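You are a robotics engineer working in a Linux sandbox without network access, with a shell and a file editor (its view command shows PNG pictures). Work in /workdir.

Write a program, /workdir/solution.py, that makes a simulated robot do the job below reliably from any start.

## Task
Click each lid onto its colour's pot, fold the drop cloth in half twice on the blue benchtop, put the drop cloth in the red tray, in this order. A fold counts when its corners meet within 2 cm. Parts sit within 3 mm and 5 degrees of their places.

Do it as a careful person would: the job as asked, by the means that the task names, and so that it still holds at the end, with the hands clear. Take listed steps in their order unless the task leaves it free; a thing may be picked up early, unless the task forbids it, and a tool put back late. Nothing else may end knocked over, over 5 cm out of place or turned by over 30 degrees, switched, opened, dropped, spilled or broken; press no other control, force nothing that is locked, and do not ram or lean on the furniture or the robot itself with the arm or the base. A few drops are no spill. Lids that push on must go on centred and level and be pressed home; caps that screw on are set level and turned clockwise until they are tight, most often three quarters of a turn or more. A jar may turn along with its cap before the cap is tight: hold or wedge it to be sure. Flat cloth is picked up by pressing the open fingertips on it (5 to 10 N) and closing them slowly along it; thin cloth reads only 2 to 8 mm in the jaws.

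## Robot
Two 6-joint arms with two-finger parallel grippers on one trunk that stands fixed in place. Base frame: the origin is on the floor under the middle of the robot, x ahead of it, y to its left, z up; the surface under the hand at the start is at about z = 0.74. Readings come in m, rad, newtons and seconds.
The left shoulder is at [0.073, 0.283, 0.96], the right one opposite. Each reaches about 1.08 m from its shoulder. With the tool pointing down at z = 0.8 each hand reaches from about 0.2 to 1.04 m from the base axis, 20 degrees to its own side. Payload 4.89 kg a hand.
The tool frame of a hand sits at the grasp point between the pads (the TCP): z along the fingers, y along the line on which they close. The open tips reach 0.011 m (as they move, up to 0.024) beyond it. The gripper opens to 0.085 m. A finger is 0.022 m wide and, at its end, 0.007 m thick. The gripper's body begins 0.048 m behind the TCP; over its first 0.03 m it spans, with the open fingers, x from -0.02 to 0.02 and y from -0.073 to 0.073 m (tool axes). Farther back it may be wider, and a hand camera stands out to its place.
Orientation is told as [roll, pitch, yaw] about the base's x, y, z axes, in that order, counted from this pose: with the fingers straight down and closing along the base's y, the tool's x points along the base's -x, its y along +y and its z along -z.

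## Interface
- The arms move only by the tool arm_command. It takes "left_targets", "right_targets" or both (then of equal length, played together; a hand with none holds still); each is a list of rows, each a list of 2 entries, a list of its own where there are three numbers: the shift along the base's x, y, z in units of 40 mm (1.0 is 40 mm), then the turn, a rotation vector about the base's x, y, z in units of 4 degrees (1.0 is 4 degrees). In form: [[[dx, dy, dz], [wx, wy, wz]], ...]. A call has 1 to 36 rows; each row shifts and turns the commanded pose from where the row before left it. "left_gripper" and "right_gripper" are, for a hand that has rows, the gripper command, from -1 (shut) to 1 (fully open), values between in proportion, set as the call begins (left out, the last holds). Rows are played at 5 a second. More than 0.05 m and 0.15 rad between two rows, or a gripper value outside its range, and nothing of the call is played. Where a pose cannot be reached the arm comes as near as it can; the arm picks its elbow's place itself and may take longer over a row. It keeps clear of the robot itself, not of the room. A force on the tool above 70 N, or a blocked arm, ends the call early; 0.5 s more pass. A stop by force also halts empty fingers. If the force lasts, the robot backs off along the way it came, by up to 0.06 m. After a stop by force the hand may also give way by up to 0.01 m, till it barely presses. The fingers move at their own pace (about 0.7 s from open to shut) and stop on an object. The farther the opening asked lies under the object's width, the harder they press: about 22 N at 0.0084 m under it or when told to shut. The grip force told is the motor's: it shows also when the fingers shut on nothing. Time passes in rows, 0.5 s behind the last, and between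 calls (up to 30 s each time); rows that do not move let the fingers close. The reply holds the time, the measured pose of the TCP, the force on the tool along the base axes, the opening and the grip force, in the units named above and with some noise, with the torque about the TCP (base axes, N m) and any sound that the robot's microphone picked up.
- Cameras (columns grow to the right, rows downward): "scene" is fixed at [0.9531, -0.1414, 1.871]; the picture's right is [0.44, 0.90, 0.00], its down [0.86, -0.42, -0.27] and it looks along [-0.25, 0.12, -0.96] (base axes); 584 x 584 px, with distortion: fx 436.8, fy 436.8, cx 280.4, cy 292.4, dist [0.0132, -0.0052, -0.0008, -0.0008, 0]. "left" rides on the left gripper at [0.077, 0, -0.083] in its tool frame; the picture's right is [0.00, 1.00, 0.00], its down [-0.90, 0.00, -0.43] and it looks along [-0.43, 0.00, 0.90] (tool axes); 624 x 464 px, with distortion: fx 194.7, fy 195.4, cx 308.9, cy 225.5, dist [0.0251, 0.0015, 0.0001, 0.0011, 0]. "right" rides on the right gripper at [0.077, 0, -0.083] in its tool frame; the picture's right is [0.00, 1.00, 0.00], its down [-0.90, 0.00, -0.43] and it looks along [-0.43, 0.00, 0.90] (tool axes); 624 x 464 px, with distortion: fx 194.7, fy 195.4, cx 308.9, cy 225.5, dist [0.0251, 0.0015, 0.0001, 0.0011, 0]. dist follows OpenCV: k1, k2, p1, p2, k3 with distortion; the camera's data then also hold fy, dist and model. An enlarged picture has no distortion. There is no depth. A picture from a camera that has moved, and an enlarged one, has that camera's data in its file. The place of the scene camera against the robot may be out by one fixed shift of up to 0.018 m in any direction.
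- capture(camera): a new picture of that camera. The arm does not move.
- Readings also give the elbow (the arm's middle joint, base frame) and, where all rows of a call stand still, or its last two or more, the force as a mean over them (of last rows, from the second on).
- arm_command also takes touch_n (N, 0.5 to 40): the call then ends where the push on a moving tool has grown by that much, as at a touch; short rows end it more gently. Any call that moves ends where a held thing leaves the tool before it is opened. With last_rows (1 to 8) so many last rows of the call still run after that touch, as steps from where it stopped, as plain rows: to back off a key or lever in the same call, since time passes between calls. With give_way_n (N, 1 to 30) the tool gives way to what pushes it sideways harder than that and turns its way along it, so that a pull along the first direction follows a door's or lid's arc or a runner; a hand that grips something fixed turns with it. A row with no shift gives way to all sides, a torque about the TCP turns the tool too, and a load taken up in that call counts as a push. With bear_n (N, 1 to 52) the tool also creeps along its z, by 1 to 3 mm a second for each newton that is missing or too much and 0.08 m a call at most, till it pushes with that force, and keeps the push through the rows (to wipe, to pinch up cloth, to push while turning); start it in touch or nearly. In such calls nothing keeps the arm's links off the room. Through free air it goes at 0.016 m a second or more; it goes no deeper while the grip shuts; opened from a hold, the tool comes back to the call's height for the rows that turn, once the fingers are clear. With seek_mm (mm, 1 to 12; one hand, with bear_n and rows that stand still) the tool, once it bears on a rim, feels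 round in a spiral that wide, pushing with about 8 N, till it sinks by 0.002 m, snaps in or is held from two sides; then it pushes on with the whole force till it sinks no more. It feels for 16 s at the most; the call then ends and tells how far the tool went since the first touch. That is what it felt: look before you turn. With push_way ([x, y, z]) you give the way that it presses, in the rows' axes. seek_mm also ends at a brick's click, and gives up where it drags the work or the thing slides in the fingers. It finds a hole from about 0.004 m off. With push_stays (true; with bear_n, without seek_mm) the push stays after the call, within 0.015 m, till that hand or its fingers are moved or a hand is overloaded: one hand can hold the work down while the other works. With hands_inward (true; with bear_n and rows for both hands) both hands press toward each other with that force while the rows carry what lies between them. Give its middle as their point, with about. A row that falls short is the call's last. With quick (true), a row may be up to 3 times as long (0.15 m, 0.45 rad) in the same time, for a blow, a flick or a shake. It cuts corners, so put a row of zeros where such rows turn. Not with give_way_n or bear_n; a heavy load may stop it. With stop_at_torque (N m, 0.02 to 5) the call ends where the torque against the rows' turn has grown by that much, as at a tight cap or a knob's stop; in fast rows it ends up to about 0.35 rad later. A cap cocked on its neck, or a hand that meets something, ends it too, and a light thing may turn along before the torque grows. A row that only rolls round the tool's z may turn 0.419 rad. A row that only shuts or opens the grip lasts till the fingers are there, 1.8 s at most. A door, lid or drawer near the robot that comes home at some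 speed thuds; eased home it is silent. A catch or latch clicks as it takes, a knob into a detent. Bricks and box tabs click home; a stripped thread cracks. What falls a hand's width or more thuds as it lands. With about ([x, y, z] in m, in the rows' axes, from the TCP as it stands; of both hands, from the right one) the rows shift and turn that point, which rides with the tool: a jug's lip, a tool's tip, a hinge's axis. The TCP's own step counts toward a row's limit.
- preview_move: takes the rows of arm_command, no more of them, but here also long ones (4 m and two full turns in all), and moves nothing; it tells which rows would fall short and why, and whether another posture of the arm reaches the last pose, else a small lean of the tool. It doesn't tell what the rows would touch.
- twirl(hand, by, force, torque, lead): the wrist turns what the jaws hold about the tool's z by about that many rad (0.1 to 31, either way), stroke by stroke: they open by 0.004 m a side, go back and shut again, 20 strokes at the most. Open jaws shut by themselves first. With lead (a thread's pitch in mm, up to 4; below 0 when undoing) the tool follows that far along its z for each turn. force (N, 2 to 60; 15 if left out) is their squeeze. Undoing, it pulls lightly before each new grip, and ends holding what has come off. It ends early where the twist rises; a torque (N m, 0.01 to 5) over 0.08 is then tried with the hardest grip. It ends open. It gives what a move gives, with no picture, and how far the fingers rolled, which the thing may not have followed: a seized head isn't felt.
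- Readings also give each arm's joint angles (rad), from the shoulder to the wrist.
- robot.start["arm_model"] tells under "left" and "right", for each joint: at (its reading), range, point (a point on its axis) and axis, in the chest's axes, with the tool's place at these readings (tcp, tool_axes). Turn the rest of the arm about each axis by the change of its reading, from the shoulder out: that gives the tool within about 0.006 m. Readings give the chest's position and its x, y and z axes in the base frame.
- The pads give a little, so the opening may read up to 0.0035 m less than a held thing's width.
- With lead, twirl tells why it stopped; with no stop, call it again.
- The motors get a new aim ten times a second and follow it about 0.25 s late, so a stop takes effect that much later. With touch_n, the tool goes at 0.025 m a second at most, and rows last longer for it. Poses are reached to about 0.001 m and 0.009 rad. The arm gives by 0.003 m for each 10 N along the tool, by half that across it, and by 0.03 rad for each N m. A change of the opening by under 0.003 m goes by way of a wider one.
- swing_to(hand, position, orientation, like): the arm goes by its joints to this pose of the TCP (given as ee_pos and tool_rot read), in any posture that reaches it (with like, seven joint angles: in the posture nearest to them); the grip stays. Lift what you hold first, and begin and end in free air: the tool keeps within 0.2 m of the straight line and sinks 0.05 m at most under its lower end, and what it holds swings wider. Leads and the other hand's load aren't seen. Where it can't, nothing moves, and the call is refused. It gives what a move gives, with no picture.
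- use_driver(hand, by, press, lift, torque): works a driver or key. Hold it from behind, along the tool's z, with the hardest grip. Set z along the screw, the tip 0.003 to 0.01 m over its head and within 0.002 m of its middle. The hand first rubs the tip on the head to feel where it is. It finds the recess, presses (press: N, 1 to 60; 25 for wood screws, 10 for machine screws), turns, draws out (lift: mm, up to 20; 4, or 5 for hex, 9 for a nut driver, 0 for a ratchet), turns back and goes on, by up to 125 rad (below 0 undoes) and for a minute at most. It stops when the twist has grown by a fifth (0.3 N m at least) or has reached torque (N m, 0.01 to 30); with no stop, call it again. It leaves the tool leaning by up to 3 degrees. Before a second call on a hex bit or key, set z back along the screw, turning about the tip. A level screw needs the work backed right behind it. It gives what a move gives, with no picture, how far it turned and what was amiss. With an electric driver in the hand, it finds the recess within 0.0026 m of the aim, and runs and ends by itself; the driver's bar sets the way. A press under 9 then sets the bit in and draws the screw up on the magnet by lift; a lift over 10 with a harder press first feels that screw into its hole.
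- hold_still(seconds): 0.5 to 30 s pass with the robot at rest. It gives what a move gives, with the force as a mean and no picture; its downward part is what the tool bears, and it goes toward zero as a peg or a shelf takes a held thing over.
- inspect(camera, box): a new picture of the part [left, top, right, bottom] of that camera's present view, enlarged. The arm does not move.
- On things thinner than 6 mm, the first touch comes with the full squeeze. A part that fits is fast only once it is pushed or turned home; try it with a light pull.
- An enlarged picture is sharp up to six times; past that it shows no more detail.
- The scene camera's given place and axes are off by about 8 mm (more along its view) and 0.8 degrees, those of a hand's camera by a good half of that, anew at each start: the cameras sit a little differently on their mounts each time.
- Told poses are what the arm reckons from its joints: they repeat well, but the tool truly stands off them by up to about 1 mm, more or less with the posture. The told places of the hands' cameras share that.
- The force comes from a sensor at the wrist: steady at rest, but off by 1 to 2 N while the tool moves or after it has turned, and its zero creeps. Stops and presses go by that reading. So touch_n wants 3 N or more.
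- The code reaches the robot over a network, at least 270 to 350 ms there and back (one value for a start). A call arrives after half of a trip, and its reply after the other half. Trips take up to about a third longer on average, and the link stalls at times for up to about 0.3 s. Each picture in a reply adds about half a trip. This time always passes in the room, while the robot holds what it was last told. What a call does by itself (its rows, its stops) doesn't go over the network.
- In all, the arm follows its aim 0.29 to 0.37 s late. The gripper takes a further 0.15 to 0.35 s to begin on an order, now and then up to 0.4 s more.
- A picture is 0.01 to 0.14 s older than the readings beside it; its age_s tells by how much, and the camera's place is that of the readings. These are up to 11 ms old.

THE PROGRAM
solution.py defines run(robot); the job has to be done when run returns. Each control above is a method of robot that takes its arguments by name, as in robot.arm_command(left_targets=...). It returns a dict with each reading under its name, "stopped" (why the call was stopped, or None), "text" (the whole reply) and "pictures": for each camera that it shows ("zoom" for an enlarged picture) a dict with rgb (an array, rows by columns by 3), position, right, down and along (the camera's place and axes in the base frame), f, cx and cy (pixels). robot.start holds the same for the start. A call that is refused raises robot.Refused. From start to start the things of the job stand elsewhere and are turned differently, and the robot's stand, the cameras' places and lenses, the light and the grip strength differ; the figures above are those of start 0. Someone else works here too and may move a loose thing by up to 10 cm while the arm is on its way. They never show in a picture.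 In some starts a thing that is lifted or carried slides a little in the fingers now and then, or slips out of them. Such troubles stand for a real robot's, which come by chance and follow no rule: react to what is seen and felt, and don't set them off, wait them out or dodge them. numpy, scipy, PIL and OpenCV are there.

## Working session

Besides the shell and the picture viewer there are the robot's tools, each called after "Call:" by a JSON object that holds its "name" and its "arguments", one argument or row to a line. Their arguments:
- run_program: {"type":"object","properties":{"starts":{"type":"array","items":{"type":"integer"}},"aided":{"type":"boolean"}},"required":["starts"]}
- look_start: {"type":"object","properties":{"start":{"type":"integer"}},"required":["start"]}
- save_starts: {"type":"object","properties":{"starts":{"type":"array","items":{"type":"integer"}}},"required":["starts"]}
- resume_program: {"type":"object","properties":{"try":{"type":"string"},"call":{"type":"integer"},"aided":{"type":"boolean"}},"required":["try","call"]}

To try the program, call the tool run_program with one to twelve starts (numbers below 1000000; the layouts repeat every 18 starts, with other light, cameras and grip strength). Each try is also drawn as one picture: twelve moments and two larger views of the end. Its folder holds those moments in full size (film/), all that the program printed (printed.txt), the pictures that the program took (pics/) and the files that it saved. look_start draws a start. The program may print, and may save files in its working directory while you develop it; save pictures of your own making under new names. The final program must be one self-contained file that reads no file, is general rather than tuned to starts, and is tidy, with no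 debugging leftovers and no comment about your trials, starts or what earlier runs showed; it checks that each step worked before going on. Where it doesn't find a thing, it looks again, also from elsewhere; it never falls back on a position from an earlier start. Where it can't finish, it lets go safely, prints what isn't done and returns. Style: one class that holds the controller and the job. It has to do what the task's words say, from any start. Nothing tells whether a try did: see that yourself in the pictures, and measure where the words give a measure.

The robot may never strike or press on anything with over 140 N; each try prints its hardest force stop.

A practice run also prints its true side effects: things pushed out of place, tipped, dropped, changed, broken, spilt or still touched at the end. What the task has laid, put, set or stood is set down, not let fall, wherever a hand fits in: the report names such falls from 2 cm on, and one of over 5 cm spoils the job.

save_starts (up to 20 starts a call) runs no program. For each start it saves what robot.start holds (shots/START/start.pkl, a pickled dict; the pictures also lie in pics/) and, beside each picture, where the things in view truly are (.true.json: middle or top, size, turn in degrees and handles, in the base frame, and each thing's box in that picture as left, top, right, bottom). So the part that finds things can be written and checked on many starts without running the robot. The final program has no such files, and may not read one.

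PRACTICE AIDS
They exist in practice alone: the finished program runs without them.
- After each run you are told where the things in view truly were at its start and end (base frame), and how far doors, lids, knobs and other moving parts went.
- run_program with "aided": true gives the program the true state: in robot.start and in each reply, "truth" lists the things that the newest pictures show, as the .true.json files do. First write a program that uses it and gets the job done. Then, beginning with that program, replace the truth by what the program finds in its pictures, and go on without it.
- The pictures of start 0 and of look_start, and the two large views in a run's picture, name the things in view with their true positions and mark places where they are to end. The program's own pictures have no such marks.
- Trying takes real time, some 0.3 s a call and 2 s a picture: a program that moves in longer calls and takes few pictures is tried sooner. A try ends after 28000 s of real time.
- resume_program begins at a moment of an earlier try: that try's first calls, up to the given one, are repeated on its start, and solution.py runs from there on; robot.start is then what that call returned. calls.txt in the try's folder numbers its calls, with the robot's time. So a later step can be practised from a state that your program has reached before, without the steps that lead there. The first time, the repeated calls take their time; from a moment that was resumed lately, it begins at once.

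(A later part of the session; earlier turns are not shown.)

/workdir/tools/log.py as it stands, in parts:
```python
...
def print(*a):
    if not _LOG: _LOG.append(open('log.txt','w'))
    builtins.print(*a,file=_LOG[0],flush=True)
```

```bash
cd /workdir && sed -n 760,1070p solution.py; python3 -m pyflakes solution.py 2>&1 | head
```

```text
    def corner_stays(self, hand, index):
        """Whether this corner of the cloth is still where it was seen last."""
        corner, before, after = self.cloth[[index, index - 1, index - 3]]
        seen = self.cloth_corner(self.look(hand), corner, unit(before - corner), unit(after - corner))
        return seen is not None and np.linalg.norm(seen - corner) < 0.012

    def set_on(self, poses, opening, force, height):
        """Sets the hovering fingertips down. Returns for each hand the options that keep it pressing."""
        self.move(self.shifted(poses, 0), rest=2)
        presses = {hand: {"bear_n": max(1.0, force + self.reply[hand + "_force"][2]), "push_way": [0, 0, -1]}
                   for hand in poses}
        self.move(self.over(poses, opening, height), step=0.01, rest=1)
        for hand, press in presses.items():
            self.move(self.shifted([hand], 0), rest=1, **press)
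        return presses

    def pinch(self, poses, opening, force):
        """Presses the open fingertips down astride an edge and shuts them along the bench."""
        for hand, press in self.set_on(poses, opening, force, 0.002).items():
            self.move(self.shifted([hand], 0), opening=0.0005, rest=1, **press)
        self.move({hand: (self.aim[hand][0] + 0.012 * Z, axes) for hand, (_, axes) in poses.items()},
                  opening=0.0, step=0.005, rest=1)
        return self.holds_cloth(*poses)

    def carry(self, *waypoints, step=0.014, rest=1):
        hands = list(waypoints[0])
        if not self.move(*waypoints, step=step, rest=rest) and self.holds_cloth(*hands):
            self.move(waypoints[-1], step=step, rest=rest)
        if not self.holds_cloth(*hands):
            raise RuntimeError("the cloth slipped out of the fingers")

    def let_go(self, hands, outward, opening=0.053):
        """Opens the fingers while drawing them off the edge, so that it lies down flat, and lifts them."""
        self.move(self.shifted(hands, 0), opening=0.016)
        self.move(self.shifted(hands, outward), opening=opening, step=0.0075)
        self.move(self.shifted(hands, 0.06 * Z), step=0.02)

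    def pat(self, hand, corner, along, inward, floor):
        """Presses out the crease that the fingers left beside the open corner."""
        poses = {hand: (corner + 0.04 * along + 0.022 * inward, attitude((heading(along) + 45) % 180 - 135))}
        self.hover(poses, 0.04)
        self.set_on(poses, 0.04, 12, floor + 0.007)
        self.move(self.shifted([hand], 0.05 * Z), opening=0.046, step=0.015)

    def slide(self, hand, place, yaw, shift, twist):
        """Shifts and turns the cloth, with all its layers, under the spread fingertips."""
        poses = {hand: (place, attitude(yaw))}
        self.hover(poses, 0.08)
        press = self.set_on(poses, 0.08, 8, 0.007)[hand]
        start = self.aim[hand][0]
        rows = 2 + int(max(np.linalg.norm(shift) / 0.008, abs(twist) / 3.2))
        self.play({hand: [(start + part * shift, attitude(yaw + part * twist))
                          for part in np.clip(np.arange(-1, rows + 3) / rows, 0, 1)]}, **press)
        self.move(self.shifted([hand], 0.05 * Z), opening=0.085, step=0.015)
        self.cloth = self.cloth + shift

    # ------------------------------------------------------------------ folding

    def strip_place(self, width):
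        """The middle of the folded cloth's open edge: near the bench's front, between tray and pots."""
        front = self.bench[0, 0] + 0.042
        rim = np.concatenate(np.linspace(self.tray, np.roll(self.tray, 1, axis=0), 30))
        right = max(rim[rim[:, 0] < front + 0.19, 1], default=rim[:, 1].max()) + width / 2
        left = min(pot["place"][1] for pot in self.pots) - 0.043 - width / 2
        return level([front, np.clip(left, right + 0.05, right + 0.08)])

    def lower_edge(self, expected, width):
        """The two corners that already lie on the bench, if the edge between them lies straight."""
        left, right = (self.cloth_corner(self.look(hand, WIDE), expected + side * width / 2 * Y, X, -side * Y, span=0.025)
                       for hand, side in SIDE.items())
        if left is None or right is None or abs(np.linalg.norm(left - right) - width) > 0.012:
            return None
        return left, right

    def fold_once(self, attempt):
        """Lifts the cloth by its near edge, lays the hanging half down and brings the held half back over it."""
        inside, from_side, opening = 0.034, 0.035, 0.042
        u, v, depth, width = self.frame(self.cloth)
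        index = {"right": 0, "left": 1}
        grips = {hand: (self.cloth[index[hand]] + (inside - opening / 2) * u - side * from_side * v,
                        attitude(heading(u) - 90 * side)) for hand, side in SIDE.items()}
        self.hover(grips, opening)
        if attempt < 2 and not any(self.corner_stays(hand, index[hand]) for hand in HANDS):
            return
        if not self.pinch(grips, opening, 7 + attempt):
            self.let_go(HANDS, -0.021 * u)
            return
        left, right = (self.aim[hand][0] for hand in HANDS)
        span, hang = np.linalg.norm(left - right) - 0.004, depth - inside

        def both(middle, u, forward, height, lean=0.0):
            v = np.cross(Z, u)
            return {hand: (level(middle, BENCH + height) + forward * u + side * span / 2 * v,
                           turn(v, -lean) @ attitude(heading(u) - 90 * side)) for hand, side in SIDE.items()}

        start, edge = (left + right) / 2, self.strip_place(width)
        self.carry(both(start, u, 0.02, 0.1), both(start, u, 0.02, hang + 0.02), step=0.025, rest=0)
        for _ in range(3):
            self.carry(*(both(edge, X, *point) for point in ((-0.1, hang + 0.02), (-0.1, hang - 0.04), (0.08, hang - 0.04),
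                                                             (0.18, hang - 0.13, 15), (0.14, 0.11, 10))))
            ends = self.lower_edge(edge, width)
            if ends is not None:
                break
            self.carry(both(edge, X, 0.06, hang + 0.02), rest=0)
        else:
            raise RuntimeError("the cloth's lower half would not lie flat")
        edge, u = np.mean(ends, axis=0), np.cross(unit(ends[0] - ends[1]), Z)
        self.carry(*(both(edge, u, inside + 0.001 + forward, height)
                     for forward, height in ((0.048, 0.075), (0.008, 0.04), (0, 0.028))), step=0.012)
        self.let_go(HANDS, -0.018 * u)
        self.cloth = self.cloth - self.cloth.mean(axis=0) + edge + depth / 4 * u

    def fold_again(self, attempt):
        """Carries the strip's left end over to its right end, rolling the hand so that the end falls outward."""
        inside, from_corner, opening, roll = 0.04, 0.06, 0.049, 36
        u, v, depth, _ = self.frame(self.cloth)
        place = self.cloth[1] + from_corner * u - (inside - opening / 2) * v

        def rolled(degrees):
            return turn(u, degrees) @ attitude(heading(u))

        hand = self.hand_for((place + 0.05 * Z, rolled(-3.5)))
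        goal = self.cloth[0] + from_corner * u + 0.02 * v + 0.09 * Z
        lacking = self.first_in_reach(hand, lambda shift: (goal + shift * Y, rolled(roll)), np.arange(0, 0.28, 0.03))
        if lacking:
            self.slide(hand, self.cloth[1] + depth / 2 * u - 0.12 * v, heading(u), (lacking + 0.01) * Y, 0)
            return
        grip = {hand: (place, rolled(-3.5))}
        self.hover(grip, opening)
        if attempt < 3 and not self.corner_stays(hand, 1):
            return
        if not self.pinch(grip, opening, 8 + 2 * attempt):
            self.let_go([hand], 0.021 * v)
            return
        start = level(self.aim[hand][0])

        def lifted(*points):
            return ({hand: (start - inward * v + height * Z, rolled(0))} for inward, height in points)

        self.carry(*lifted((0.02, 0.055), (0.07, 0.085)))
        if not self.is_bare(hand, start - 0.038 * u - 0.005 * v):
            self.carry(*lifted((0.02, 0.05), (0, 0.025)))
            self.let_go([hand], 0.021 * v)
            return
        self.cloth = self.cloth + 0.015 * v                 # the shutting fingers draw the strip along
        way = self.cloth[0] - self.cloth[1] + 0.072 * v
        self.carry(*({hand: (start + way * (0.25 * (1 - np.cos(np.pi * t)) + 0.5 * t)
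                             + Z * (0.012 + 0.012 * t + 0.42 * np.linalg.norm(way) * np.sin(np.pi * t)),
                             rolled(np.interp(t, (0.3, 0.8), (0, roll))))} for t in np.linspace(0.36, 1, 17)), step=0.025)
        self.let_go([hand], 0.008 * Z - 0.034 * v, 0.04)
        self.pat(hand, self.cloth[0], u, v, 0.0)
        self.cloth = self.cloth + way / 4

    def is_bare(self, hand, spot):
        """Whether no layer of cloth stayed behind on this spot of the bench."""
        return self.surfaces(self.look(hand), self.grid(level(spot), 0.01, 0.01, 0.001))["bench"].mean() > 0.7

    # ------------------------------------------------------------------ into the tray

    def follow_tray(self, picture):
        """Takes the tray's place from a picture, if all of the tray shows in it."""
        seen = self.find_tray(picture)
        if seen is not None:
            self.tray = seen
        return seen is not None

    def open_end(self):
        """The folded cloth's open end, which points right or to the robot: its middle and the way in from it."""
        middles = (self.cloth + np.roll(self.cloth, 1, axis=0)) / 2
        ends = max(middles[::2], middles[1::2], key=lambda pair: np.linalg.norm(pair[1] - pair[0]))
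        near, far = sorted(ends, key=lambda end: end @ (X + Y))
        return near, unit(far - near)

    def slide_over_edge(self, overhang):
        """Turns the folded cloth's open end to the robot and lets it stand out over the bench's front."""
        end, inward = self.open_end()
        y = np.clip(self.cloth[:, 1].mean() + 0.02 * inward[1], -0.16, 0.0)
        for _ in range(4):
            middle, goal = end + 0.09 * inward, level([self.bench[0, 0] - overhang + 0.09, y])
            hand = self.hand_for((middle + 0.06 * Z, attitude(heading(inward) - 90)))
            self.slide(hand, middle, heading(inward) - 90, goal - middle, -heading(inward))
            picture = self.look_by_hand(hand, [self.bench[0, 0] + 0.04, y], 0.3, -90)
            self.find_front(picture, y)
            seen = self.find_cloth(picture)
            self.cloth = self.search(self.find_cloth, "the cloth", hand, None) if seen is None else seen
            end, inward = self.open_end()
            if abs(self.bench[0, 0] - overhang - end[0]) < 0.004 and abs(heading(inward)) < 4:
                return
        raise RuntimeError("the folded cloth would not slide to the bench's edge")

    def scoop(self, hand, edge):
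        """Lifts what stands out over the bench's edge with the lower finger and shuts the upper one on it."""
        opening = 0.06

        def pose(lean, back, rise):
            axes = turn(Y, -lean) @ attitude(-90)
            return edge - back * X + rise * Z + axes @ [0, opening / 2, 0.005], axes

        lean = self.first_in_reach(hand, lambda lean: pose(lean, 0.075, -0.022), range(65, 40, -5))
        self.travel({hand: pose(lean, 0.055, -0.022)}, opening)
        self.move({hand: pose(lean, 0.004, -0.022)}, step=0.01, rest=1)
        self.move({hand: pose(lean, 0.004, -0.003)}, step=0.005)
        self.move(self.shifted([hand], 0), opening=0.0, rest=5)

    def lay_in_tray(self, hand, hang, off_middle):
        """Sets the hanging cloth's lower end down at the tray's far end and draws the rest out flat toward the robot."""
        def over_tray(forward, height, least_lean):
            """The hand leans back about as it did at the bench's edge, which keeps the layers flush."""
            way, across, depth, width = self.frame(self.tray)
            u = way if depth > width else across
            v, askew = np.cross(Z, u), forward / hang           # held off its middle, the cloth hangs askew
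            place = (self.tray.mean(axis=0) + off_middle * (1 - askew) * v
                     + (FOLDED_LENGTH / 2 - hang + forward) * u + height * Z)

            def pose(lean):
                return place, turn(Z, heading(u) - 8 * askew) @ turn(Y, -lean) @ attitude(-90)

            return {hand: pose(self.first_in_reach(hand, pose, range(least_lean, 66, 10)))}

        self.carry(over_tray(hang, hang + 0.07, 30))
        if not self.follow_tray(self.look(hand)):
            self.follow_tray(self.look("scene"))
        self.carry(*(over_tray(*point) for point in ((hang + 0.015, hang + 0.07, 52), (hang + 0.015, hang + 0.02, 52),
                                                     (hang - 0.03, hang - 0.02, 52), (0.03, 0.075, 52),
                                                     (0.011, 0.042, 45), (0.001, 0.032, 45))))
        self.let_go([hand], 0.008 * Z - 0.02 * unit(level(self.aim[hand][1][:, 1], 0)), 0.036)

    def put_in_tray(self, attempt):
        """Lifts the folded cloth by its open end and lays it down lengthwise in the tray."""
        hand, overhang, from_corner = "right", 0.02, 0.05
        self.slide_over_edge(overhang)
        self.park("left")
        self.scoop(hand, level([self.bench[0, 0], self.cloth[1, 1] - from_corner]))
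        if self.opening(hand) < (FOUR_LAYERS if attempt < 2 else 0.001):
            self.move(self.shifted([hand], 0), opening=0.03)
            self.move(self.shifted([hand], -0.06 * X), step=0.01)
            return
        (start, axes), hang = self.aim[hand], FOLDED_LENGTH - overhang - 0.005
        self.carry({hand: (start + 0.02 * X + 0.045 * Z, turn(Y, 14) @ axes)},
                   {hand: (start + 0.08 * X + (hang + 0.05) * Z, turn(Y, -30) @ attitude(-90))})
        self.lay_in_tray(hand, hang, FOLDED_BREADTH / 2 - from_corner)
        self.cloth = self.search(self.find_cloth, "the cloth", hand, self.tray)
        end, inward = self.open_end()
        self.pat(hand, end + FOLDED_BREADTH / 2 * np.cross(Z, inward), np.cross(inward, Z), inward, TRAY_FLOOR)

    def cloth_steps_done(self):
        """Tells by the cloth's outline how many of its three steps are done. Corners that miss enlarge it."""
        def find_both(picture):
            self.follow_tray(picture)
            return self.find_cloth(picture)

        hand = self.hand_for((level([self.bench[0, 0] + 0.1, self.cloth[:, 1].mean()]) + 0.06 * Z, attitude()))
        sizes = np.repeat(np.divide(CLOTH_SIZE, [(1, 1), (2, 1), (2, 2)]), 2, axis=1)
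        for guess in (self.cloth, None):
            self.cloth = self.search(find_both, "the cloth", hand, guess)
            sides = np.sort(np.linalg.norm(self.cloth - np.roll(self.cloth, 1, axis=0), axis=1))
            misfits = np.abs(sides - sizes).max(axis=1)
            if misfits.min() < 0.025:
                break
        else:
            raise RuntimeError("the cloth's corners do not meet")
        folds = int(np.argmin(misfits))
        if outside(self.tray, self.cloth.mean(axis=0)) > 0.05:
            return folds
        if folds < 2 or max(outside(self.tray, corner) for corner in self.cloth) > 0.005:
            raise RuntimeError("the cloth lies over the tray's rim")
        return folds + 1

    # ------------------------------------------------------------------ the job

    def release(self):
        """Lowers whatever the hands still hold until it lies on something, lets it go and lifts the hands."""
        hands = [hand for hand in HANDS if self.holds_lid(hand) or 0.001 < self.opening(hand) < 0.012]
        if hands:
            self.move({hand: (level(self.aim[hand][0], BENCH + 0.012), self.aim[hand][1]) for hand in hands},
                      step=0.01, touch_n=5)
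            self.move(self.shifted(hands, 0), opening=0.054)
            self.move(self.shifted(hands, 0.07 * Z), step=0.02)

    def handle_cloth(self):
        """Does the step that the cloth's state calls for, again if it has left the cloth as it was."""
        steps, attempts = (self.fold_once, self.fold_again, self.put_in_tray), [0, 0, 0]
        self.park("left")
        self.tray = self.search(self.find_tray, "the tray", "right", self.tray)
        while (done := self.cloth_steps_done()) < len(steps):
            self.to_do = STEPS[1 + done:]
            if attempts[done] == 5:
                raise RuntimeError("the cloth could not be taken up")
            try:
                steps[done](attempts[done])
            except RuntimeError as trouble:
                print(f"Looking again, since {trouble}.")
                self.release()
            attempts[done] += 1

    def run(self):
        try:
            self.survey()
            self.close_pots()
            self.to_do = STEPS[1:]
            self.handle_cloth()
            print("The lids are on, and the cloth lies folded twice in the tray.")
        except (RuntimeError, self.robot.Refused) as trouble:
            print(f"Not done: {'; '.join(self.to_do)}. Reason: {trouble}.")
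            self.release()
        self.park(*HANDS)


def run(robot):
    Job(robot).run()
python3.13: No module named pyflakes
```

```bash
cd /workdir && python3 - <<'E'
import ast,re
s=open('solution.py').read()
t=ast.parse(s)
names=set()
for n in ast.walk(t):
    if isinstance(n,ast.FunctionDef): names.add(n.name)
for n in t.body:
    if isinstance(n,ast.Assign):
        for m in ast.walk(n.targets[0]):
            if isinstance(m,ast.Name): names.add(m.id)
    if isinstance(n,(ast.Import,ast.ImportFrom)):
        for a in n.names: names.add(a.asname or a.name)
for k in sorted(names):
    if len(re.findall(r'\b'+k+r'\b',s))<2: print("unused",k)
print(max(map(len,s.splitlines())))
E
grep -n "truth\|open(\|imwrite\|pickle\|json" solution.py; cp solution.py keep/final_v2.py; rm -rf keep/src_v2; cp -r src keep/src_v2; md5sum solution.py
```

```text
unused __init__
126
6a0e131f99ed8f58cfde493599596ad4  solution.py
```

Call:
{"name": "run_program", "arguments": {
  "starts": [2012,2013,2014,2015,2016,2017,2018,2019,2020,2021,2022,2023]
}}

```text
start 2012: the program ran to its end; ended at 529 s after 288 calls; force stops 0; side effects: none; picture: runs/072_start2012/film.png
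truly, at the start (base frame, m): red pot lid middle [0.742, 0.259, 0.746], turned 114.0 degrees; orange pot lid middle [0.763, 0.097, 0.746], turned 101.0 degrees; yellow pot lid middle [0.658, 0.442, 0.746], turned -97.0 degrees; green pot lid middle [0.741, 0.189, 0.746], turned 13.0 degrees; blue pot lid middle [0.64, 0.093, 0.746], turned 123.0 degrees; purple pot lid middle [0.65, 0.207, 0.746], turned 177.0 degrees; pink pot lid middle [0.733, 0.358, 0.746], turned -9.0 degrees; black pot lid middle [0.659, 0.317, 0.746], turned -163.0 degrees; drop cloth middle [0.826, -0.143, 0.741], its own corners [[0.664, 0.045, 0.741], [0.69, -0.351, 0.741], [0.987, -0.328, 0.741], [0.96, 0.059, 0.741]], 100% lying open; blue benchtop top [0.935, -0.1, 0.74], turned 0.0 degrees; cloth tray top [0.842, -0.507, 0.744], turned -88.0 degrees; paint pot set middle [0.865, 0.235, 0.758], turned -90.0 degrees
truly, at the end (base frame, m): red pot lid middle [0.836, 0.327, 0.774], turned 121.0 degrees; orange pot lid middle [0.836, 0.267, 0.774], turned 101.0 degrees; yellow pot lid middle [0.836, 0.207, 0.774], turned -98.0 degrees; green pot lid middle [0.836, 0.147, 0.774], turned 14.0 degrees; blue pot lid middle [0.896, 0.327, 0.774], turned 122.0 degrees; purple pot lid middle [0.896, 0.267, 0.774], turned 177.0 degrees; pink pot lid middle [0.896, 0.207, 0.774], turned -6.0 degrees; black pot lid middle [0.896, 0.147, 0.774], turned -163.0 degrees; drop cloth middle [0.837, -0.505, 0.747], its own corners [[0.739, -0.438, 0.749], [0.742, -0.432, 0.746], [0.741, -0.436, 0.745], [0.742, -0.442, 0.752]], 27% lying open; blue benchtop top [0.935, -0.1, 0.74], turned 0.0 degrees; cloth tray top [0.842, -0.507, 0.744], turned -88.0 degrees
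Looking again, since a lid slipped out of the fingers.
The lids are on, and the cloth lies folded twice in the tray.

start 2013: the program ran to its end; ended at 464 s after 246 calls; force stops 0; side effects: none; picture: runs/072_start2013/film.png
truly, at the start (base frame, m): red pot lid middle [0.674, 0.118, 0.746], turned 93.0 degrees; orange pot lid middle [0.615, 0.143, 0.746], turned -4.0 degrees; yellow pot lid middle [0.648, 0.213, 0.746], turned -69.0 degrees; green pot lid middle [0.607, 0.009, 0.746], turned 169.0 degrees; blue pot lid middle [0.76, 0.204, 0.746], turned 113.0 degrees; purple pot lid middle [0.744, 0.104, 0.746], turned 33.0 degrees; pink pot lid middle [0.685, 0.421, 0.746], turned 78.0 degrees; black pot lid middle [0.701, 0.3, 0.746], turned 46.0 degrees; drop cloth middle [0.809, -0.193, 0.741], its own corners [[0.642, -0.009, 0.741], [0.678, -0.404, 0.741], [0.974, -0.374, 0.741], [0.938, 0.013, 0.741]], 100% lying open; blue benchtop top [0.935, -0.15, 0.74], turned 0.0 degrees; cloth tray top [0.853, -0.557, 0.744], turned -88.0 degrees; paint pot set middle [0.865, 0.185, 0.758], turned -90.0 degrees
truly, at the end (base frame, m): red pot lid middle [0.832, 0.277, 0.774], turned 97.0 degrees; orange pot lid middle [0.832, 0.217, 0.774], turned -5.0 degrees; yellow pot lid middle [0.832, 0.157, 0.774], turned -72.0 degrees; green pot lid middle [0.832, 0.097, 0.774], turned 169.0 degrees; blue pot lid middle [0.892, 0.276, 0.774], turned 112.0 degrees; purple pot lid middle [0.892, 0.216, 0.774], turned 33.0 degrees; pink pot lid middle [0.892, 0.156, 0.774], turned 78.0 degrees; black pot lid middle [0.892, 0.096, 0.774], turned 45.0 degrees; drop cloth middle [0.85, -0.55, 0.747], its own corners [[0.749, -0.484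, 0.749], [0.75, -0.481, 0.746], [0.753, -0.483, 0.745], [0.755, -0.484, 0.752]], 26% lying open; blue benchtop top [0.935, -0.15, 0.74], turned 0.0 degrees; cloth tray top [0.853, -0.557, 0.744], turned -88.0 degrees
The lids are on, and the cloth lies folded twice in the tray.

start 2014: the program ran to its end; ended at 469 s after 232 calls; force stops 0; side effects: none; picture: runs/072_start2014/film.png
truly, at the start (base frame, m): red pot lid middle [0.755, 0.17, 0.746], turned 15.0 degrees; orange pot lid middle [0.613, 0.212, 0.746], turned -37.0 degrees; yellow pot lid middle [0.673, 0.071, 0.746], turned -12.0 degrees; green pot lid middle [0.853, 0.376, 0.746], turned 32.0 degrees; blue pot lid middle [0.65, 0.139, 0.746], turned -169.0 degrees; purple pot lid middle [0.747, 0.067, 0.746], turned 25.0 degrees; pink pot lid middle [0.677, 0.398, 0.746], turned 114.0 degrees; black pot lid middle [0.771, 0.346, 0.746], turned 65.0 degrees; drop cloth middle [0.784, -0.201, 0.741], its own corners [[0.62, -0.014, 0.741], [0.65, -0.41, 0.741], [0.946, -0.384, 0.741], [0.917, 0.002, 0.741]], 100% lying open; blue benchtop top [0.935, -0.15, 0.74], turned 0.0 degrees; cloth tray top [0.762, -0.546, 0.744], turned -91.0 degrees; paint pot set middle [0.865, 0.185, 0.758], turned -90.0 degrees; red tray middle [0.762, -0.546, 0.755], turned -91.0 degrees
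truly, at the end (base frame, m): red pot lid middle [0.835, 0.275, 0.774], turned 15.0 degrees; orange pot lid middle [0.835, 0.215, 0.774], turned -37.0 degrees; yellow pot lid middle [0.836, 0.155, 0.774], turned -11.0 degrees; green pot lid middle [0.836, 0.095, 0.774], turned 32.0 degrees; blue pot lid middle [0.895, 0.276, 0.774], turned -159.0 degrees; purple pot lid middle [0.895, 0.216, 0.774], turned 26.0 degrees; pink pot lid middle [0.896, 0.156, 0.774], turned 113.0 degrees; black pot lid middle [0.896, 0.096, 0.774], turned 65.0 degrees; drop cloth middle [0.76, -0.539, 0.747], its own corners [[0.661, -0.473, 0.75], [0.663, -0.466, 0.747], [0.663, -0.468, 0.745], [0.668, -0.471, 0.752]], 26% lying open; blue benchtop top [0.935, -0.15, 0.74], turned 0.0 degrees; cloth tray top [0.763, -0.546, 0.744], turned -91.0 degrees; red tray middle [0.763, -0.546, 0.755], turned -91.0 degrees
The lids are on, and the cloth lies folded twice in the tray.

start 2015: the program ran to its end; ended at 441 s after 234 calls; force stops 0; side effects: none; picture: runs/072_start2015/film.png
truly, at the start (base frame, m): red pot lid middle [0.703, 0.392, 0.746], turned -44.0 degrees; orange pot lid middle [0.669, 0.252, 0.746], turned 4.0 degrees; yellow pot lid middle [0.617, 0.329, 0.746], turned 27.0 degrees; green pot lid middle [0.866, 0.49, 0.746], turned 170.0 degrees; blue pot lid middle [0.617, 0.458, 0.746], turned 9.0 degrees; purple pot lid middle [0.61, 0.232, 0.746], turned -93.0 degrees; pink pot lid middle [0.695, 0.148, 0.746], turned -22.0 degrees; black pot lid middle [0.688, 0.321, 0.746], turned 22.0 degrees; drop cloth middle [0.86, -0.08, 0.741], its own corners [[0.703, 0.113, 0.741], [0.718, -0.284, 0.741], [1.015, -0.269, 0.741],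 [1.0, 0.118, 0.741]], 100% lying open; blue benchtop top [0.935, -0.05, 0.74], turned 0.0 degrees; cloth tray top [0.788, -0.458, 0.744], turned -91.0 degrees; paint pot set middle [0.865, 0.285, 0.758], turned -90.0 degrees
truly, at the end (base frame, m): red pot lid middle [0.835, 0.377, 0.774], turned -44.0 degrees; orange pot lid middle [0.835, 0.317, 0.774], turned 25.0 degrees; yellow pot lid middle [0.835, 0.257, 0.774], turned 27.0 degrees; green pot lid middle [0.835, 0.197, 0.774], turned 170.0 degrees; blue pot lid middle [0.895, 0.377, 0.774], turned 9.0 degrees; purple pot lid middle [0.895, 0.317, 0.774], turned -94.0 degrees; pink pot lid middle [0.895, 0.257, 0.774], turned 8.0 degrees; black pot lid middle [0.895, 0.197, 0.774], turned 23.0 degrees; drop cloth middle [0.788, -0.45, 0.748], its own corners [[0.689, -0.384, 0.75], [0.695, -0.376, 0.746], [0.691, -0.382, 0.745], [0.695, -0.382, 0.754]], 26% lying open; blue benchtop top [0.935, -0.05, 0.74], turned 0.0 degrees; cloth tray top [0.788, -0.458, 0.744], turned -91.0 degrees
The lids are on, and the cloth lies folded twice in the tray.

start 2016: the program ran to its end; ended at 453 s after 234 calls; force stops 0; side effects: none; picture: runs/072_start2016/film.png
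truly, at the start (base frame, m): red pot lid middle [0.819, 0.471, 0.746], turned -1.0 degrees; orange pot lid middle [0.697, 0.293, 0.746], turned 41.0 degrees; yellow pot lid middle [0.697, 0.366, 0.746], turned -90.0 degrees; green pot lid middle [0.643, 0.457, 0.746], turned 13.0 degrees; blue pot lid middle [0.675, 0.161, 0.746], turned -11.0 degrees; purple pot lid middle [0.75, 0.219, 0.746], turned -176.0 degrees; pink pot lid middle [0.603, 0.186, 0.746], turned -2.0 degrees; black pot lid middle [0.613, 0.299, 0.746], turned 55.0 degrees; drop cloth middle [0.773, -0.071, 0.741], its own corners [[0.633, 0.135, 0.741], [0.614, -0.262, 0.741], [0.911, -0.273, 0.741], [0.93, 0.115, 0.741]], 100% lying open; blue benchtop top [0.935, -0.05, 0.74], turned 0.0 degrees; cloth tray top [0.765, -0.428, 0.744], turned -79.0 degrees; paint pot set middle [0.865, 0.285, 0.758], turned -90.0 degrees; red tray middle [0.765, -0.428, 0.755], turned -79.0 degrees
truly, at the end (base frame, m): red pot lid middle [0.835, 0.378, 0.774], turned -1.0 degrees; orange pot lid middle [0.835, 0.318, 0.774], turned 42.0 degrees; yellow pot lid middle [0.835, 0.258, 0.774], turned -90.0 degrees; green pot lid middle [0.835, 0.198, 0.774], turned 13.0 degrees; blue pot lid middle [0.895, 0.378, 0.774], turned 69.0 degrees; purple pot lid middle [0.895, 0.318, 0.774], turned -176.0 degrees; pink pot lid middle [0.895, 0.258, 0.774], turned -2.0 degrees; black pot lid middle [0.895, 0.198, 0.774], turned 55.0 degrees; drop cloth middle [0.758, -0.426, 0.747], its own corners [[0.65, -0.377, 0.749], [0.651, -0.371, 0.746], [0.652, -0.375, 0.745], [0.652, -0.385, 0.751]], 26% lying open; blue benchtop top [0.935, -0.05, 0.74], turned 0.0 degrees; cloth tray top [0.765, -0.428, 0.744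], turned -79.0 degrees
The lids are on, and the cloth lies folded twice in the tray.

start 2017: the program ran to its end; ended at 452 s after 232 calls; force stops 0; side effects: none; picture: runs/072_start2017/film.png
truly, at the start (base frame, m): red pot lid middle [0.741, 0.264, 0.746], turned 4.0 degrees; orange pot lid middle [0.611, 0.209, 0.746], turned -29.0 degrees; yellow pot lid middle [0.692, 0.331, 0.746], turned -31.0 degrees; green pot lid middle [0.667, 0.42, 0.746], turned -95.0 degrees; blue pot lid middle [0.74, 0.511, 0.746], turned -67.0 degrees; purple pot lid middle [0.765, 0.349, 0.746], turned -170.0 degrees; pink pot lid middle [0.822, 0.455, 0.746], turned 171.0 degrees; black pot lid middle [0.596, 0.325, 0.746], turned -121.0 degrees; drop cloth middle [0.79, -0.09, 0.741], its own corners [[0.638, 0.107, 0.741], [0.643, -0.29, 0.741], [0.94, -0.283, 0.741], [0.935, 0.105, 0.741]], 100% lying open; blue benchtop top [0.935, -0.05, 0.74], turned 0.0 degrees; cloth tray top [0.901, -0.447, 0.744], turned -88.0 degrees; paint pot set middle [0.865, 0.285, 0.758], turned -90.0 degrees
truly, at the end (base frame, m): red pot lid middle [0.834, 0.378, 0.774], turned 4.0 degrees; orange pot lid middle [0.835, 0.318, 0.774], turned -28.0 degrees; yellow pot lid middle [0.835, 0.258, 0.774], turned -30.0 degrees; green pot lid middle [0.835, 0.198, 0.774], turned -95.0 degrees; blue pot lid middle [0.894, 0.378, 0.774], turned -66.0 degrees; purple pot lid middle [0.895, 0.318, 0.774], turned -169.0 degrees; pink pot lid middle [0.895, 0.258, 0.774], turned -149.0 degrees; black pot lid middle [0.895, 0.198, 0.774], turned -120.0 degrees; drop cloth middle [0.894, -0.444, 0.747], its own corners [[0.795, -0.377, 0.751], [0.798, -0.37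, 0.746], [0.797, -0.374, 0.745], [0.801, -0.378, 0.753]], 27% lying open; blue benchtop top [0.935, -0.05, 0.74], turned 0.0 degrees; cloth tray top [0.901, -0.447, 0.744], turned -88.0 degrees
The lids are on, and the cloth lies folded twice in the tray.

start 2018: the program ran to its end; ended at 439 s after 236 calls; force stops 0; side effects: none; picture: runs/072_start2018/film.png
truly, at the start (base frame, m): red pot lid middle [0.639, 0.242, 0.746], turned -157.0 degrees; orange pot lid middle [0.628, 0.095, 0.746], turned -38.0 degrees; yellow pot lid middle [0.73, 0.422, 0.746], turned 99.0 degrees; green pot lid middle [0.717, 0.207, 0.746], turned -4.0 degrees; blue pot lid middle [0.673, 0.307, 0.746], turned 178.0 degrees; purple pot lid middle [0.757, 0.108, 0.746], turned 43.0 degrees; pink pot lid middle [0.751, 0.289, 0.746], turned -94.0 degrees; black pot lid middle [0.608, 0.177, 0.746], turned 8.0 degrees; drop cloth middle [0.8, -0.178, 0.741], its own corners [[0.637, 0.01, 0.741], [0.665, -0.386, 0.741], [0.961, -0.362, 0.741], [0.934, 0.024, 0.741]], 100% lying open; blue benchtop top [0.935, -0.15, 0.74], turned 0.0 degrees; cloth tray top [0.89, -0.566, 0.744], turned -109.0 degrees; paint pot set middle [0.865, 0.185, 0.758], turned -90.0 degrees
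truly, at the end (base frame, m): red pot lid middle [0.835, 0.273, 0.774], turned -157.0 degrees; orange pot lid middle [0.835, 0.213, 0.774], turned -38.0 degrees; yellow pot lid middle [0.835, 0.153, 0.774], turned 99.0 degrees; green pot lid middle [0.834, 0.093, 0.774], turned -3.0 degrees; blue pot lid middle [0.895, 0.272, 0.774], turned 178.0 degrees; purple pot lid middle [0.895, 0.212, 0.774], turned 44.0 degrees; pink pot lid middle [0.895, 0.152, 0.774], turned -95.0 degrees; black pot lid middle [0.894, 0.092, 0.774], turned 8.0 degrees; drop cloth middle [0.889, -0.566, 0.747], its own corners [[0.823, -0.467, 0.75], [0.83, -0.462, 0.746], [0.826, -0.465, 0.745], [0.825, -0.471, 0.752]], 27% lying open; blue benchtop top [0.935, -0.15, 0.74], turned 0.0 degrees; cloth tray top [0.89, -0.566, 0.744], turned -109.0 degrees
The lids are on, and the cloth lies folded twice in the tray.

start 2019: the program ran to its end; ended at 499 s after 255 calls; force stops 0; side effects: none; picture: runs/072_start2019/film.png
truly, at the start (base frame, m): red pot lid middle [0.689, 0.402, 0.746], turned 82.0 degrees; orange pot lid middle [0.714, 0.278, 0.746], turned -178.0 degrees; yellow pot lid middle [0.73, 0.563, 0.746], turned 91.0 degrees; green pot lid middle [0.81, 0.42, 0.746], turned 16.0 degrees; blue pot lid middle [0.893, 0.595, 0.746], turned 149.0 degrees; purple pot lid middle [0.81, 0.294, 0.746], turned 0.0 degrees; pink pot lid middle [0.78, 0.498, 0.746], turned -158.0 degrees; black pot lid middle [0.658, 0.166, 0.746], turned 108.0 degrees; drop cloth middle [0.863, 0.008, 0.741], its own corners [[0.706, 0.201, 0.741], [0.721, -0.196, 0.741], [1.018, -0.181, 0.741], [1.003, 0.206, 0.741]], 100% lying open; blue benchtop top [0.985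, 0.05, 0.74], turned 0.0 degrees; cloth tray top [0.959, -0.366, 0.744], turned -94.0 degrees
truly, at the end (base frame, m): red pot lid middle [0.886, 0.475, 0.774], turned 82.0 degrees; orange pot lid middle [0.885, 0.415, 0.774], turned -178.0 degrees; yellow pot lid middle [0.885, 0.355, 0.774], turned 91.0 degrees; green pot lid middle [0.885, 0.295, 0.774], turned 15.0 degrees; blue pot lid middle [0.946, 0.475, 0.774], turned 150.0 degrees; purple pot lid middle [0.945, 0.415, 0.774], turned 0.0 degrees; pink pot lid middle [0.945, 0.355, 0.774], turned -156.0 degrees; black pot lid middle [0.945, 0.295, 0.774], turned 108.0 degrees; drop cloth middle [0.955, -0.356, 0.747], its own corners [[0.862, -0.281, 0.748], [0.863, -0.279, 0.746], [0.863, -0.282, 0.745], [0.868, -0.281, 0.752]], 26% lying open; blue benchtop top [0.985, 0.05, 0.74], turned 0.0 degrees; cloth tray top [0.959, -0.366, 0.744], turned -94.0 degrees
The lids are on, and the cloth lies folded twice in the tray.

start 2020: the program ran to its end; ended at 487 s after 267 calls; force stops 0; side effects: none; picture: runs/072_start2020/film.png
truly, at the start (base frame, m): red pot lid middle [0.662, -0.08, 0.746], turned 175.0 degrees; orange pot lid middle [0.764, 0.048, 0.746], turned -22.0 degrees; yellow pot lid middle [0.69, 0.306, 0.746], turned -178.0 degrees; green pot lid middle [0.752, 0.407, 0.746], turned 5.0 degrees; blue pot lid middle [0.789, 0.262, 0.746], turned -117.0 degrees; purple pot lid middle [0.78, 0.122, 0.746], turned -44.0 degrees; pink pot lid middle [0.715, 0.149, 0.746], turned -86.0 degrees; black pot lid middle [0.646, 0.145, 0.746], turned 93.0 degrees; drop cloth middle [0.864, -0.172, 0.741], its own corners [[0.701, 0.016, 0.741], [0.728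, -0.38, 0.741], [1.025, -0.356, 0.741], [0.998, 0.031, 0.741]], 100% lying open; blue benchtop top [0.985, -0.15, 0.74], turned 0.0 degrees; cloth tray top [0.792, -0.543, 0.744], turned -86.0 degrees; paint pot set middle [0.915, 0.185, 0.758], turned -90.0 degrees
truly, at the end (base frame, m): red pot lid middle [0.883, 0.281, 0.774], turned 175.0 degrees; orange pot lid middle [0.883, 0.221, 0.774], turned 57.0 degrees; yellow pot lid middle [0.883, 0.161, 0.774], turned -178.0 degrees; green pot lid middle [0.882, 0.101, 0.774], turned 5.0 degrees; blue pot lid middle [0.943, 0.281, 0.774], turned -119.0 degrees; purple pot lid middle [0.943, 0.221, 0.774], turned -44.0 degrees; pink pot lid middle [0.943, 0.161, 0.774], turned -86.0 degrees; black pot lid middle [0.942, 0.101, 0.774], turned 94.0 degrees; drop cloth middle [0.784, -0.537, 0.747], its own corners [[0.683, -0.473, 0.749], [0.684, -0.47, 0.747], [0.684, -0.474, 0.745], [0.684, -0.483, 0.751]], 26% lying open; blue benchtop top [0.985, -0.15, 0.74], turned 0.0 degrees; cloth tray top [0.792, -0.543, 0.744], turned -86.0 degrees
Looking again, since a lid slipped out of the fingers.
The lids are on, and the cloth lies folded twice in the tray.

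start 2021: the program ran to its end; ended at 461 s after 246 calls; force stops 0; side effects: none; picture: runs/072_start2021/film.png
truly, at the start (base frame, m): red pot lid middle [0.696, 0.315, 0.746], turned 10.0 degrees; orange pot lid middle [0.708, 0.169, 0.746], turned -164.0 degrees; yellow pot lid middle [0.767, 0.398, 0.746], turned -180.0 degrees; green pot lid middle [0.868, 0.454, 0.746], turned -116.0 degrees; blue pot lid middle [0.638, 0.214, 0.746], turned -34.0 degrees; purple pot lid middle [0.635, 0.136, 0.746], turned 88.0 degrees; pink pot lid middle [0.643, 0.423, 0.746], turned 16.0 degrees; black pot lid middle [0.629, 0.296, 0.746], turned 21.0 degrees; drop cloth middle [0.819, -0.074, 0.741], its own corners [[0.667, 0.123, 0.741], [0.672, -0.274, 0.741], [0.969, -0.267, 0.741], [0.964, 0.121, 0.741]], 99% lying open; blue benchtop top [0.935, -0.05, 0.74], turned 0.0 degrees; cloth tray top [0.815, -0.475, 0.744], turned -100.0 degrees; paint pot set middle [0.865, 0.285, 0.758], turned -90.0 degrees
truly, at the end (base frame, m): red pot lid middle [0.836, 0.377, 0.774], turned 10.0 degrees; orange pot lid middle [0.836, 0.317, 0.774], turned -163.0 degrees; yellow pot lid middle [0.836, 0.257, 0.774], turned -179.0 degrees; green pot lid middle [0.836, 0.197, 0.774], turned -46.0 degrees; blue pot lid middle [0.896, 0.377, 0.774], turned -33.0 degrees; purple pot lid middle [0.896, 0.317, 0.774], turned 88.0 degrees; pink pot lid middle [0.896, 0.257, 0.774], turned 17.0 degrees; black pot lid middle [0.896, 0.197, 0.774], turned 21.0 degrees; drop cloth middle [0.813, -0.475, 0.747], its own corners [[0.725, -0.395, 0.75], [0.732, -0.386, 0.746], [0.731, -0.389, 0.745], [0.73, -0.395, 0.753]], 27% lying open; blue benchtop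 top [0.935, -0.05, 0.74], turned 0.0 degrees; cloth tray top [0.815, -0.475, 0.744], turned -100.0 degrees
The lids are on, and the cloth lies folded twice in the tray.

start 2022: the program ran to its end; ended at 447 s after 235 calls; force stops 0; side effects: none; picture: runs/072_start2022/film.png
truly, at the start (base frame, m): red pot lid middle [0.958, 0.501, 0.746], turned -121.0 degrees; orange pot lid middle [0.794, 0.367, 0.746], turned 89.0 degrees; yellow pot lid middle [0.735, 0.36, 0.746], turned 92.0 degrees; green pot lid middle [0.788, 0.285, 0.746], turned -145.0 degrees; blue pot lid middle [0.789, 0.167, 0.746], turned 76.0 degrees; purple pot lid middle [0.708, 0.227, 0.746], turned -22.0 degrees; pink pot lid middle [0.785, 0.428, 0.746], turned -6.0 degrees; black pot lid middle [0.662, 0.347, 0.746], turned 48.0 degrees; drop cloth middle [0.903, -0.096, 0.741], its own corners [[0.735, 0.087, 0.741], [0.773, -0.308, 0.741], [1.069, -0.276, 0.741], [1.031, 0.11, 0.741]], 100% lying open; blue benchtop top [0.985, -0.05, 0.74], turned 0.0 degrees; cloth tray top [0.873, -0.472, 0.744], turned -88.0 degrees; paint pot set middle [0.915, 0.285, 0.758], turned -90.0 degrees
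truly, at the end (base frame, m): red pot lid middle [0.887, 0.376, 0.774], turned -121.0 degrees; orange pot lid middle [0.887, 0.316, 0.774], turned 139.0 degrees; yellow pot lid middle [0.886, 0.256, 0.774], turned 92.0 degrees; green pot lid middle [0.886, 0.196, 0.774], turned -145.0 degrees; blue pot lid middle [0.947, 0.376, 0.774], turned 77.0 degrees; purple pot lid middle [0.947, 0.316, 0.774], turned -24.0 degrees; pink pot lid middle [0.946, 0.256, 0.774], turned -6.0 degrees; black pot lid middle [0.946, 0.196, 0.774], turned 48.0 degrees; drop cloth middle [0.866, -0.468, 0.747], its own corners [[0.765, -0.404, 0.751], [0.767, -0.399, 0.746], [0.769, -0.402, 0.745], [0.77, -0.404, 0.753]], 26% lying open; blue benchtop top [0.985, -0.05, 0.74], turned 0.0 degrees; cloth tray top [0.873, -0.472, 0.744], turned -88.0 degrees
The lids are on, and the cloth lies folded twice in the tray.

start 2023: the program ran to its end; ended at 543 s after 278 calls; force stops 0; side effects: none; picture: runs/072_start2023/film.png
truly, at the start (base frame, m): red pot lid middle [0.851, 0.255, 0.746], turned -33.0 degrees; orange pot lid middle [0.722, 0.448, 0.746], turned -126.0 degrees; yellow pot lid middle [0.737, 0.597, 0.746], turned -170.0 degrees; green pot lid middle [0.84, 0.377, 0.746], turned 168.0 degrees; blue pot lid middle [0.778, 0.25, 0.746], turned -9.0 degrees; purple pot lid middle [0.713, 0.27, 0.746], turned 172.0 degrees; pink pot lid middle [0.854, 0.442, 0.746], turned -5.0 degrees; black pot lid middle [0.805, 0.559, 0.746], turned -32.0 degrees; drop cloth middle [0.882, 0.008, 0.741], its own corners [[0.717, 0.194, 0.741], [0.749, -0.202, 0.741], [1.045, -0.174, 0.741], [1.013, 0.212, 0.741]], 100% lying open; blue benchtop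 top [1.035, 0.05, 0.74], turned 0.0 degrees; cloth tray top [0.92, -0.372, 0.744], turned -107.0 degrees
truly, at the end (base frame, m): red pot lid middle [0.937, 0.476, 0.774], turned -33.0 degrees; orange pot lid middle [0.937, 0.416, 0.774], turned -132.0 degrees; yellow pot lid middle [0.937, 0.356, 0.774], turned -169.0 degrees; green pot lid middle [0.937, 0.296, 0.774], turned 168.0 degrees; blue pot lid middle [0.997, 0.476, 0.774], turned -9.0 degrees; purple pot lid middle [0.997, 0.416, 0.774], turned 172.0 degrees; pink pot lid middle [0.997, 0.356, 0.774], turned -35.0 degrees; black pot lid middle [0.997, 0.296, 0.774], turned -31.0 degrees; drop cloth middle [0.919, -0.366, 0.748], its own corners [[0.845, -0.275, 0.75], [0.854, -0.266, 0.746], [0.847, -0.271, 0.745], [0.854, -0.273, 0.754]], 27% lying open; blue benchtop top [1.035, 0.05, 0.74], turned 0.0 degrees; cloth tray top [0.92, -0.372, 0.744], turned -107.0 degrees
The lids are on, and the cloth lies folded twice in the tray.
```

```bash
cd /workdir && ls runs/072_start2012 && python3 - <<'E'
import numpy as np, itertools
C={2012:[[0.739, -0.438, 0.749], [0.742, -0.432, 0.746], [0.741, -0.436, 0.745], [0.742, -0.442, 0.752]],
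2013:[[0.749, -0.484, 0.749], [0.75, -0.481, 0.746], [0.753, -0.483, 0.745], [0.755, -0.484, 0.752]],
2014:[[0.661, -0.473, 0.75], [0.663, -0.466, 0.747], [0.663, -0.468, 0.745], [0.668, -0.471, 0.752]],
2015:[[0.689, -0.384, 0.75], [0.695, -0.376, 0.746], [0.691, -0.382, 0.745], [0.695, -0.382, 0.754]],
2016:[[0.65, -0.377, 0.749], [0.651, -0.371, 0.746], [0.652, -0.375, 0.745], [0.652, -0.385, 0.751]],
2017:[[0.795, -0.377, 0.751], [0.798, -0.37, 0.746], [0.797, -0.374, 0.745], [0.801, -0.378, 0.753]],
2018:[[0.823, -0.467, 0.75], [0.83, -0.462, 0.746], [0.826, -0.465, 0.745], [0.825, -0.471, 0.752]],
2019:[[0.862, -0.281, 0.748], [0.863, -0.279, 0.746], [0.863, -0.282, 0.745], [0.868, -0.281, 0.752]],
2020:[[0.683, -0.473, 0.749], [0.684, -0.47, 0.747], [0.684, -0.474, 0.745], [0.684, -0.483, 0.751]],
2021:[[0.725, -0.395, 0.75], [0.732, -0.386, 0.746], [0.731, -0.389, 0.745], [0.73, -0.395, 0.753]],
2022:[[0.765, -0.404, 0.751], [0.767, -0.399, 0.746], [0.769, -0.402, 0.745], [0.77, -0.404, 0.753]],
2023:[[0.845, -0.275, 0.75], [0.854, -0.266, 0.746], [0.847, -0.271, 0.745], [0.854, -0.273, 0.754]]}
for k,c in C.items():
    c=np.array(c); print(k, round(1000*max(np.linalg.norm(a-b) for a,b in itertools.combinations(c,2)),1))
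E
```

```text
calls.txt
film
film.png
pics
printed.txt
solution.py
2012 11.7
2013 8.4
2014 9.1
2015 10.8
2016 14.9
2017 11.0
2018 11.9
2019 8.7
2020 13.6
2021 12.1
2022 9.1
2023 13.3
```

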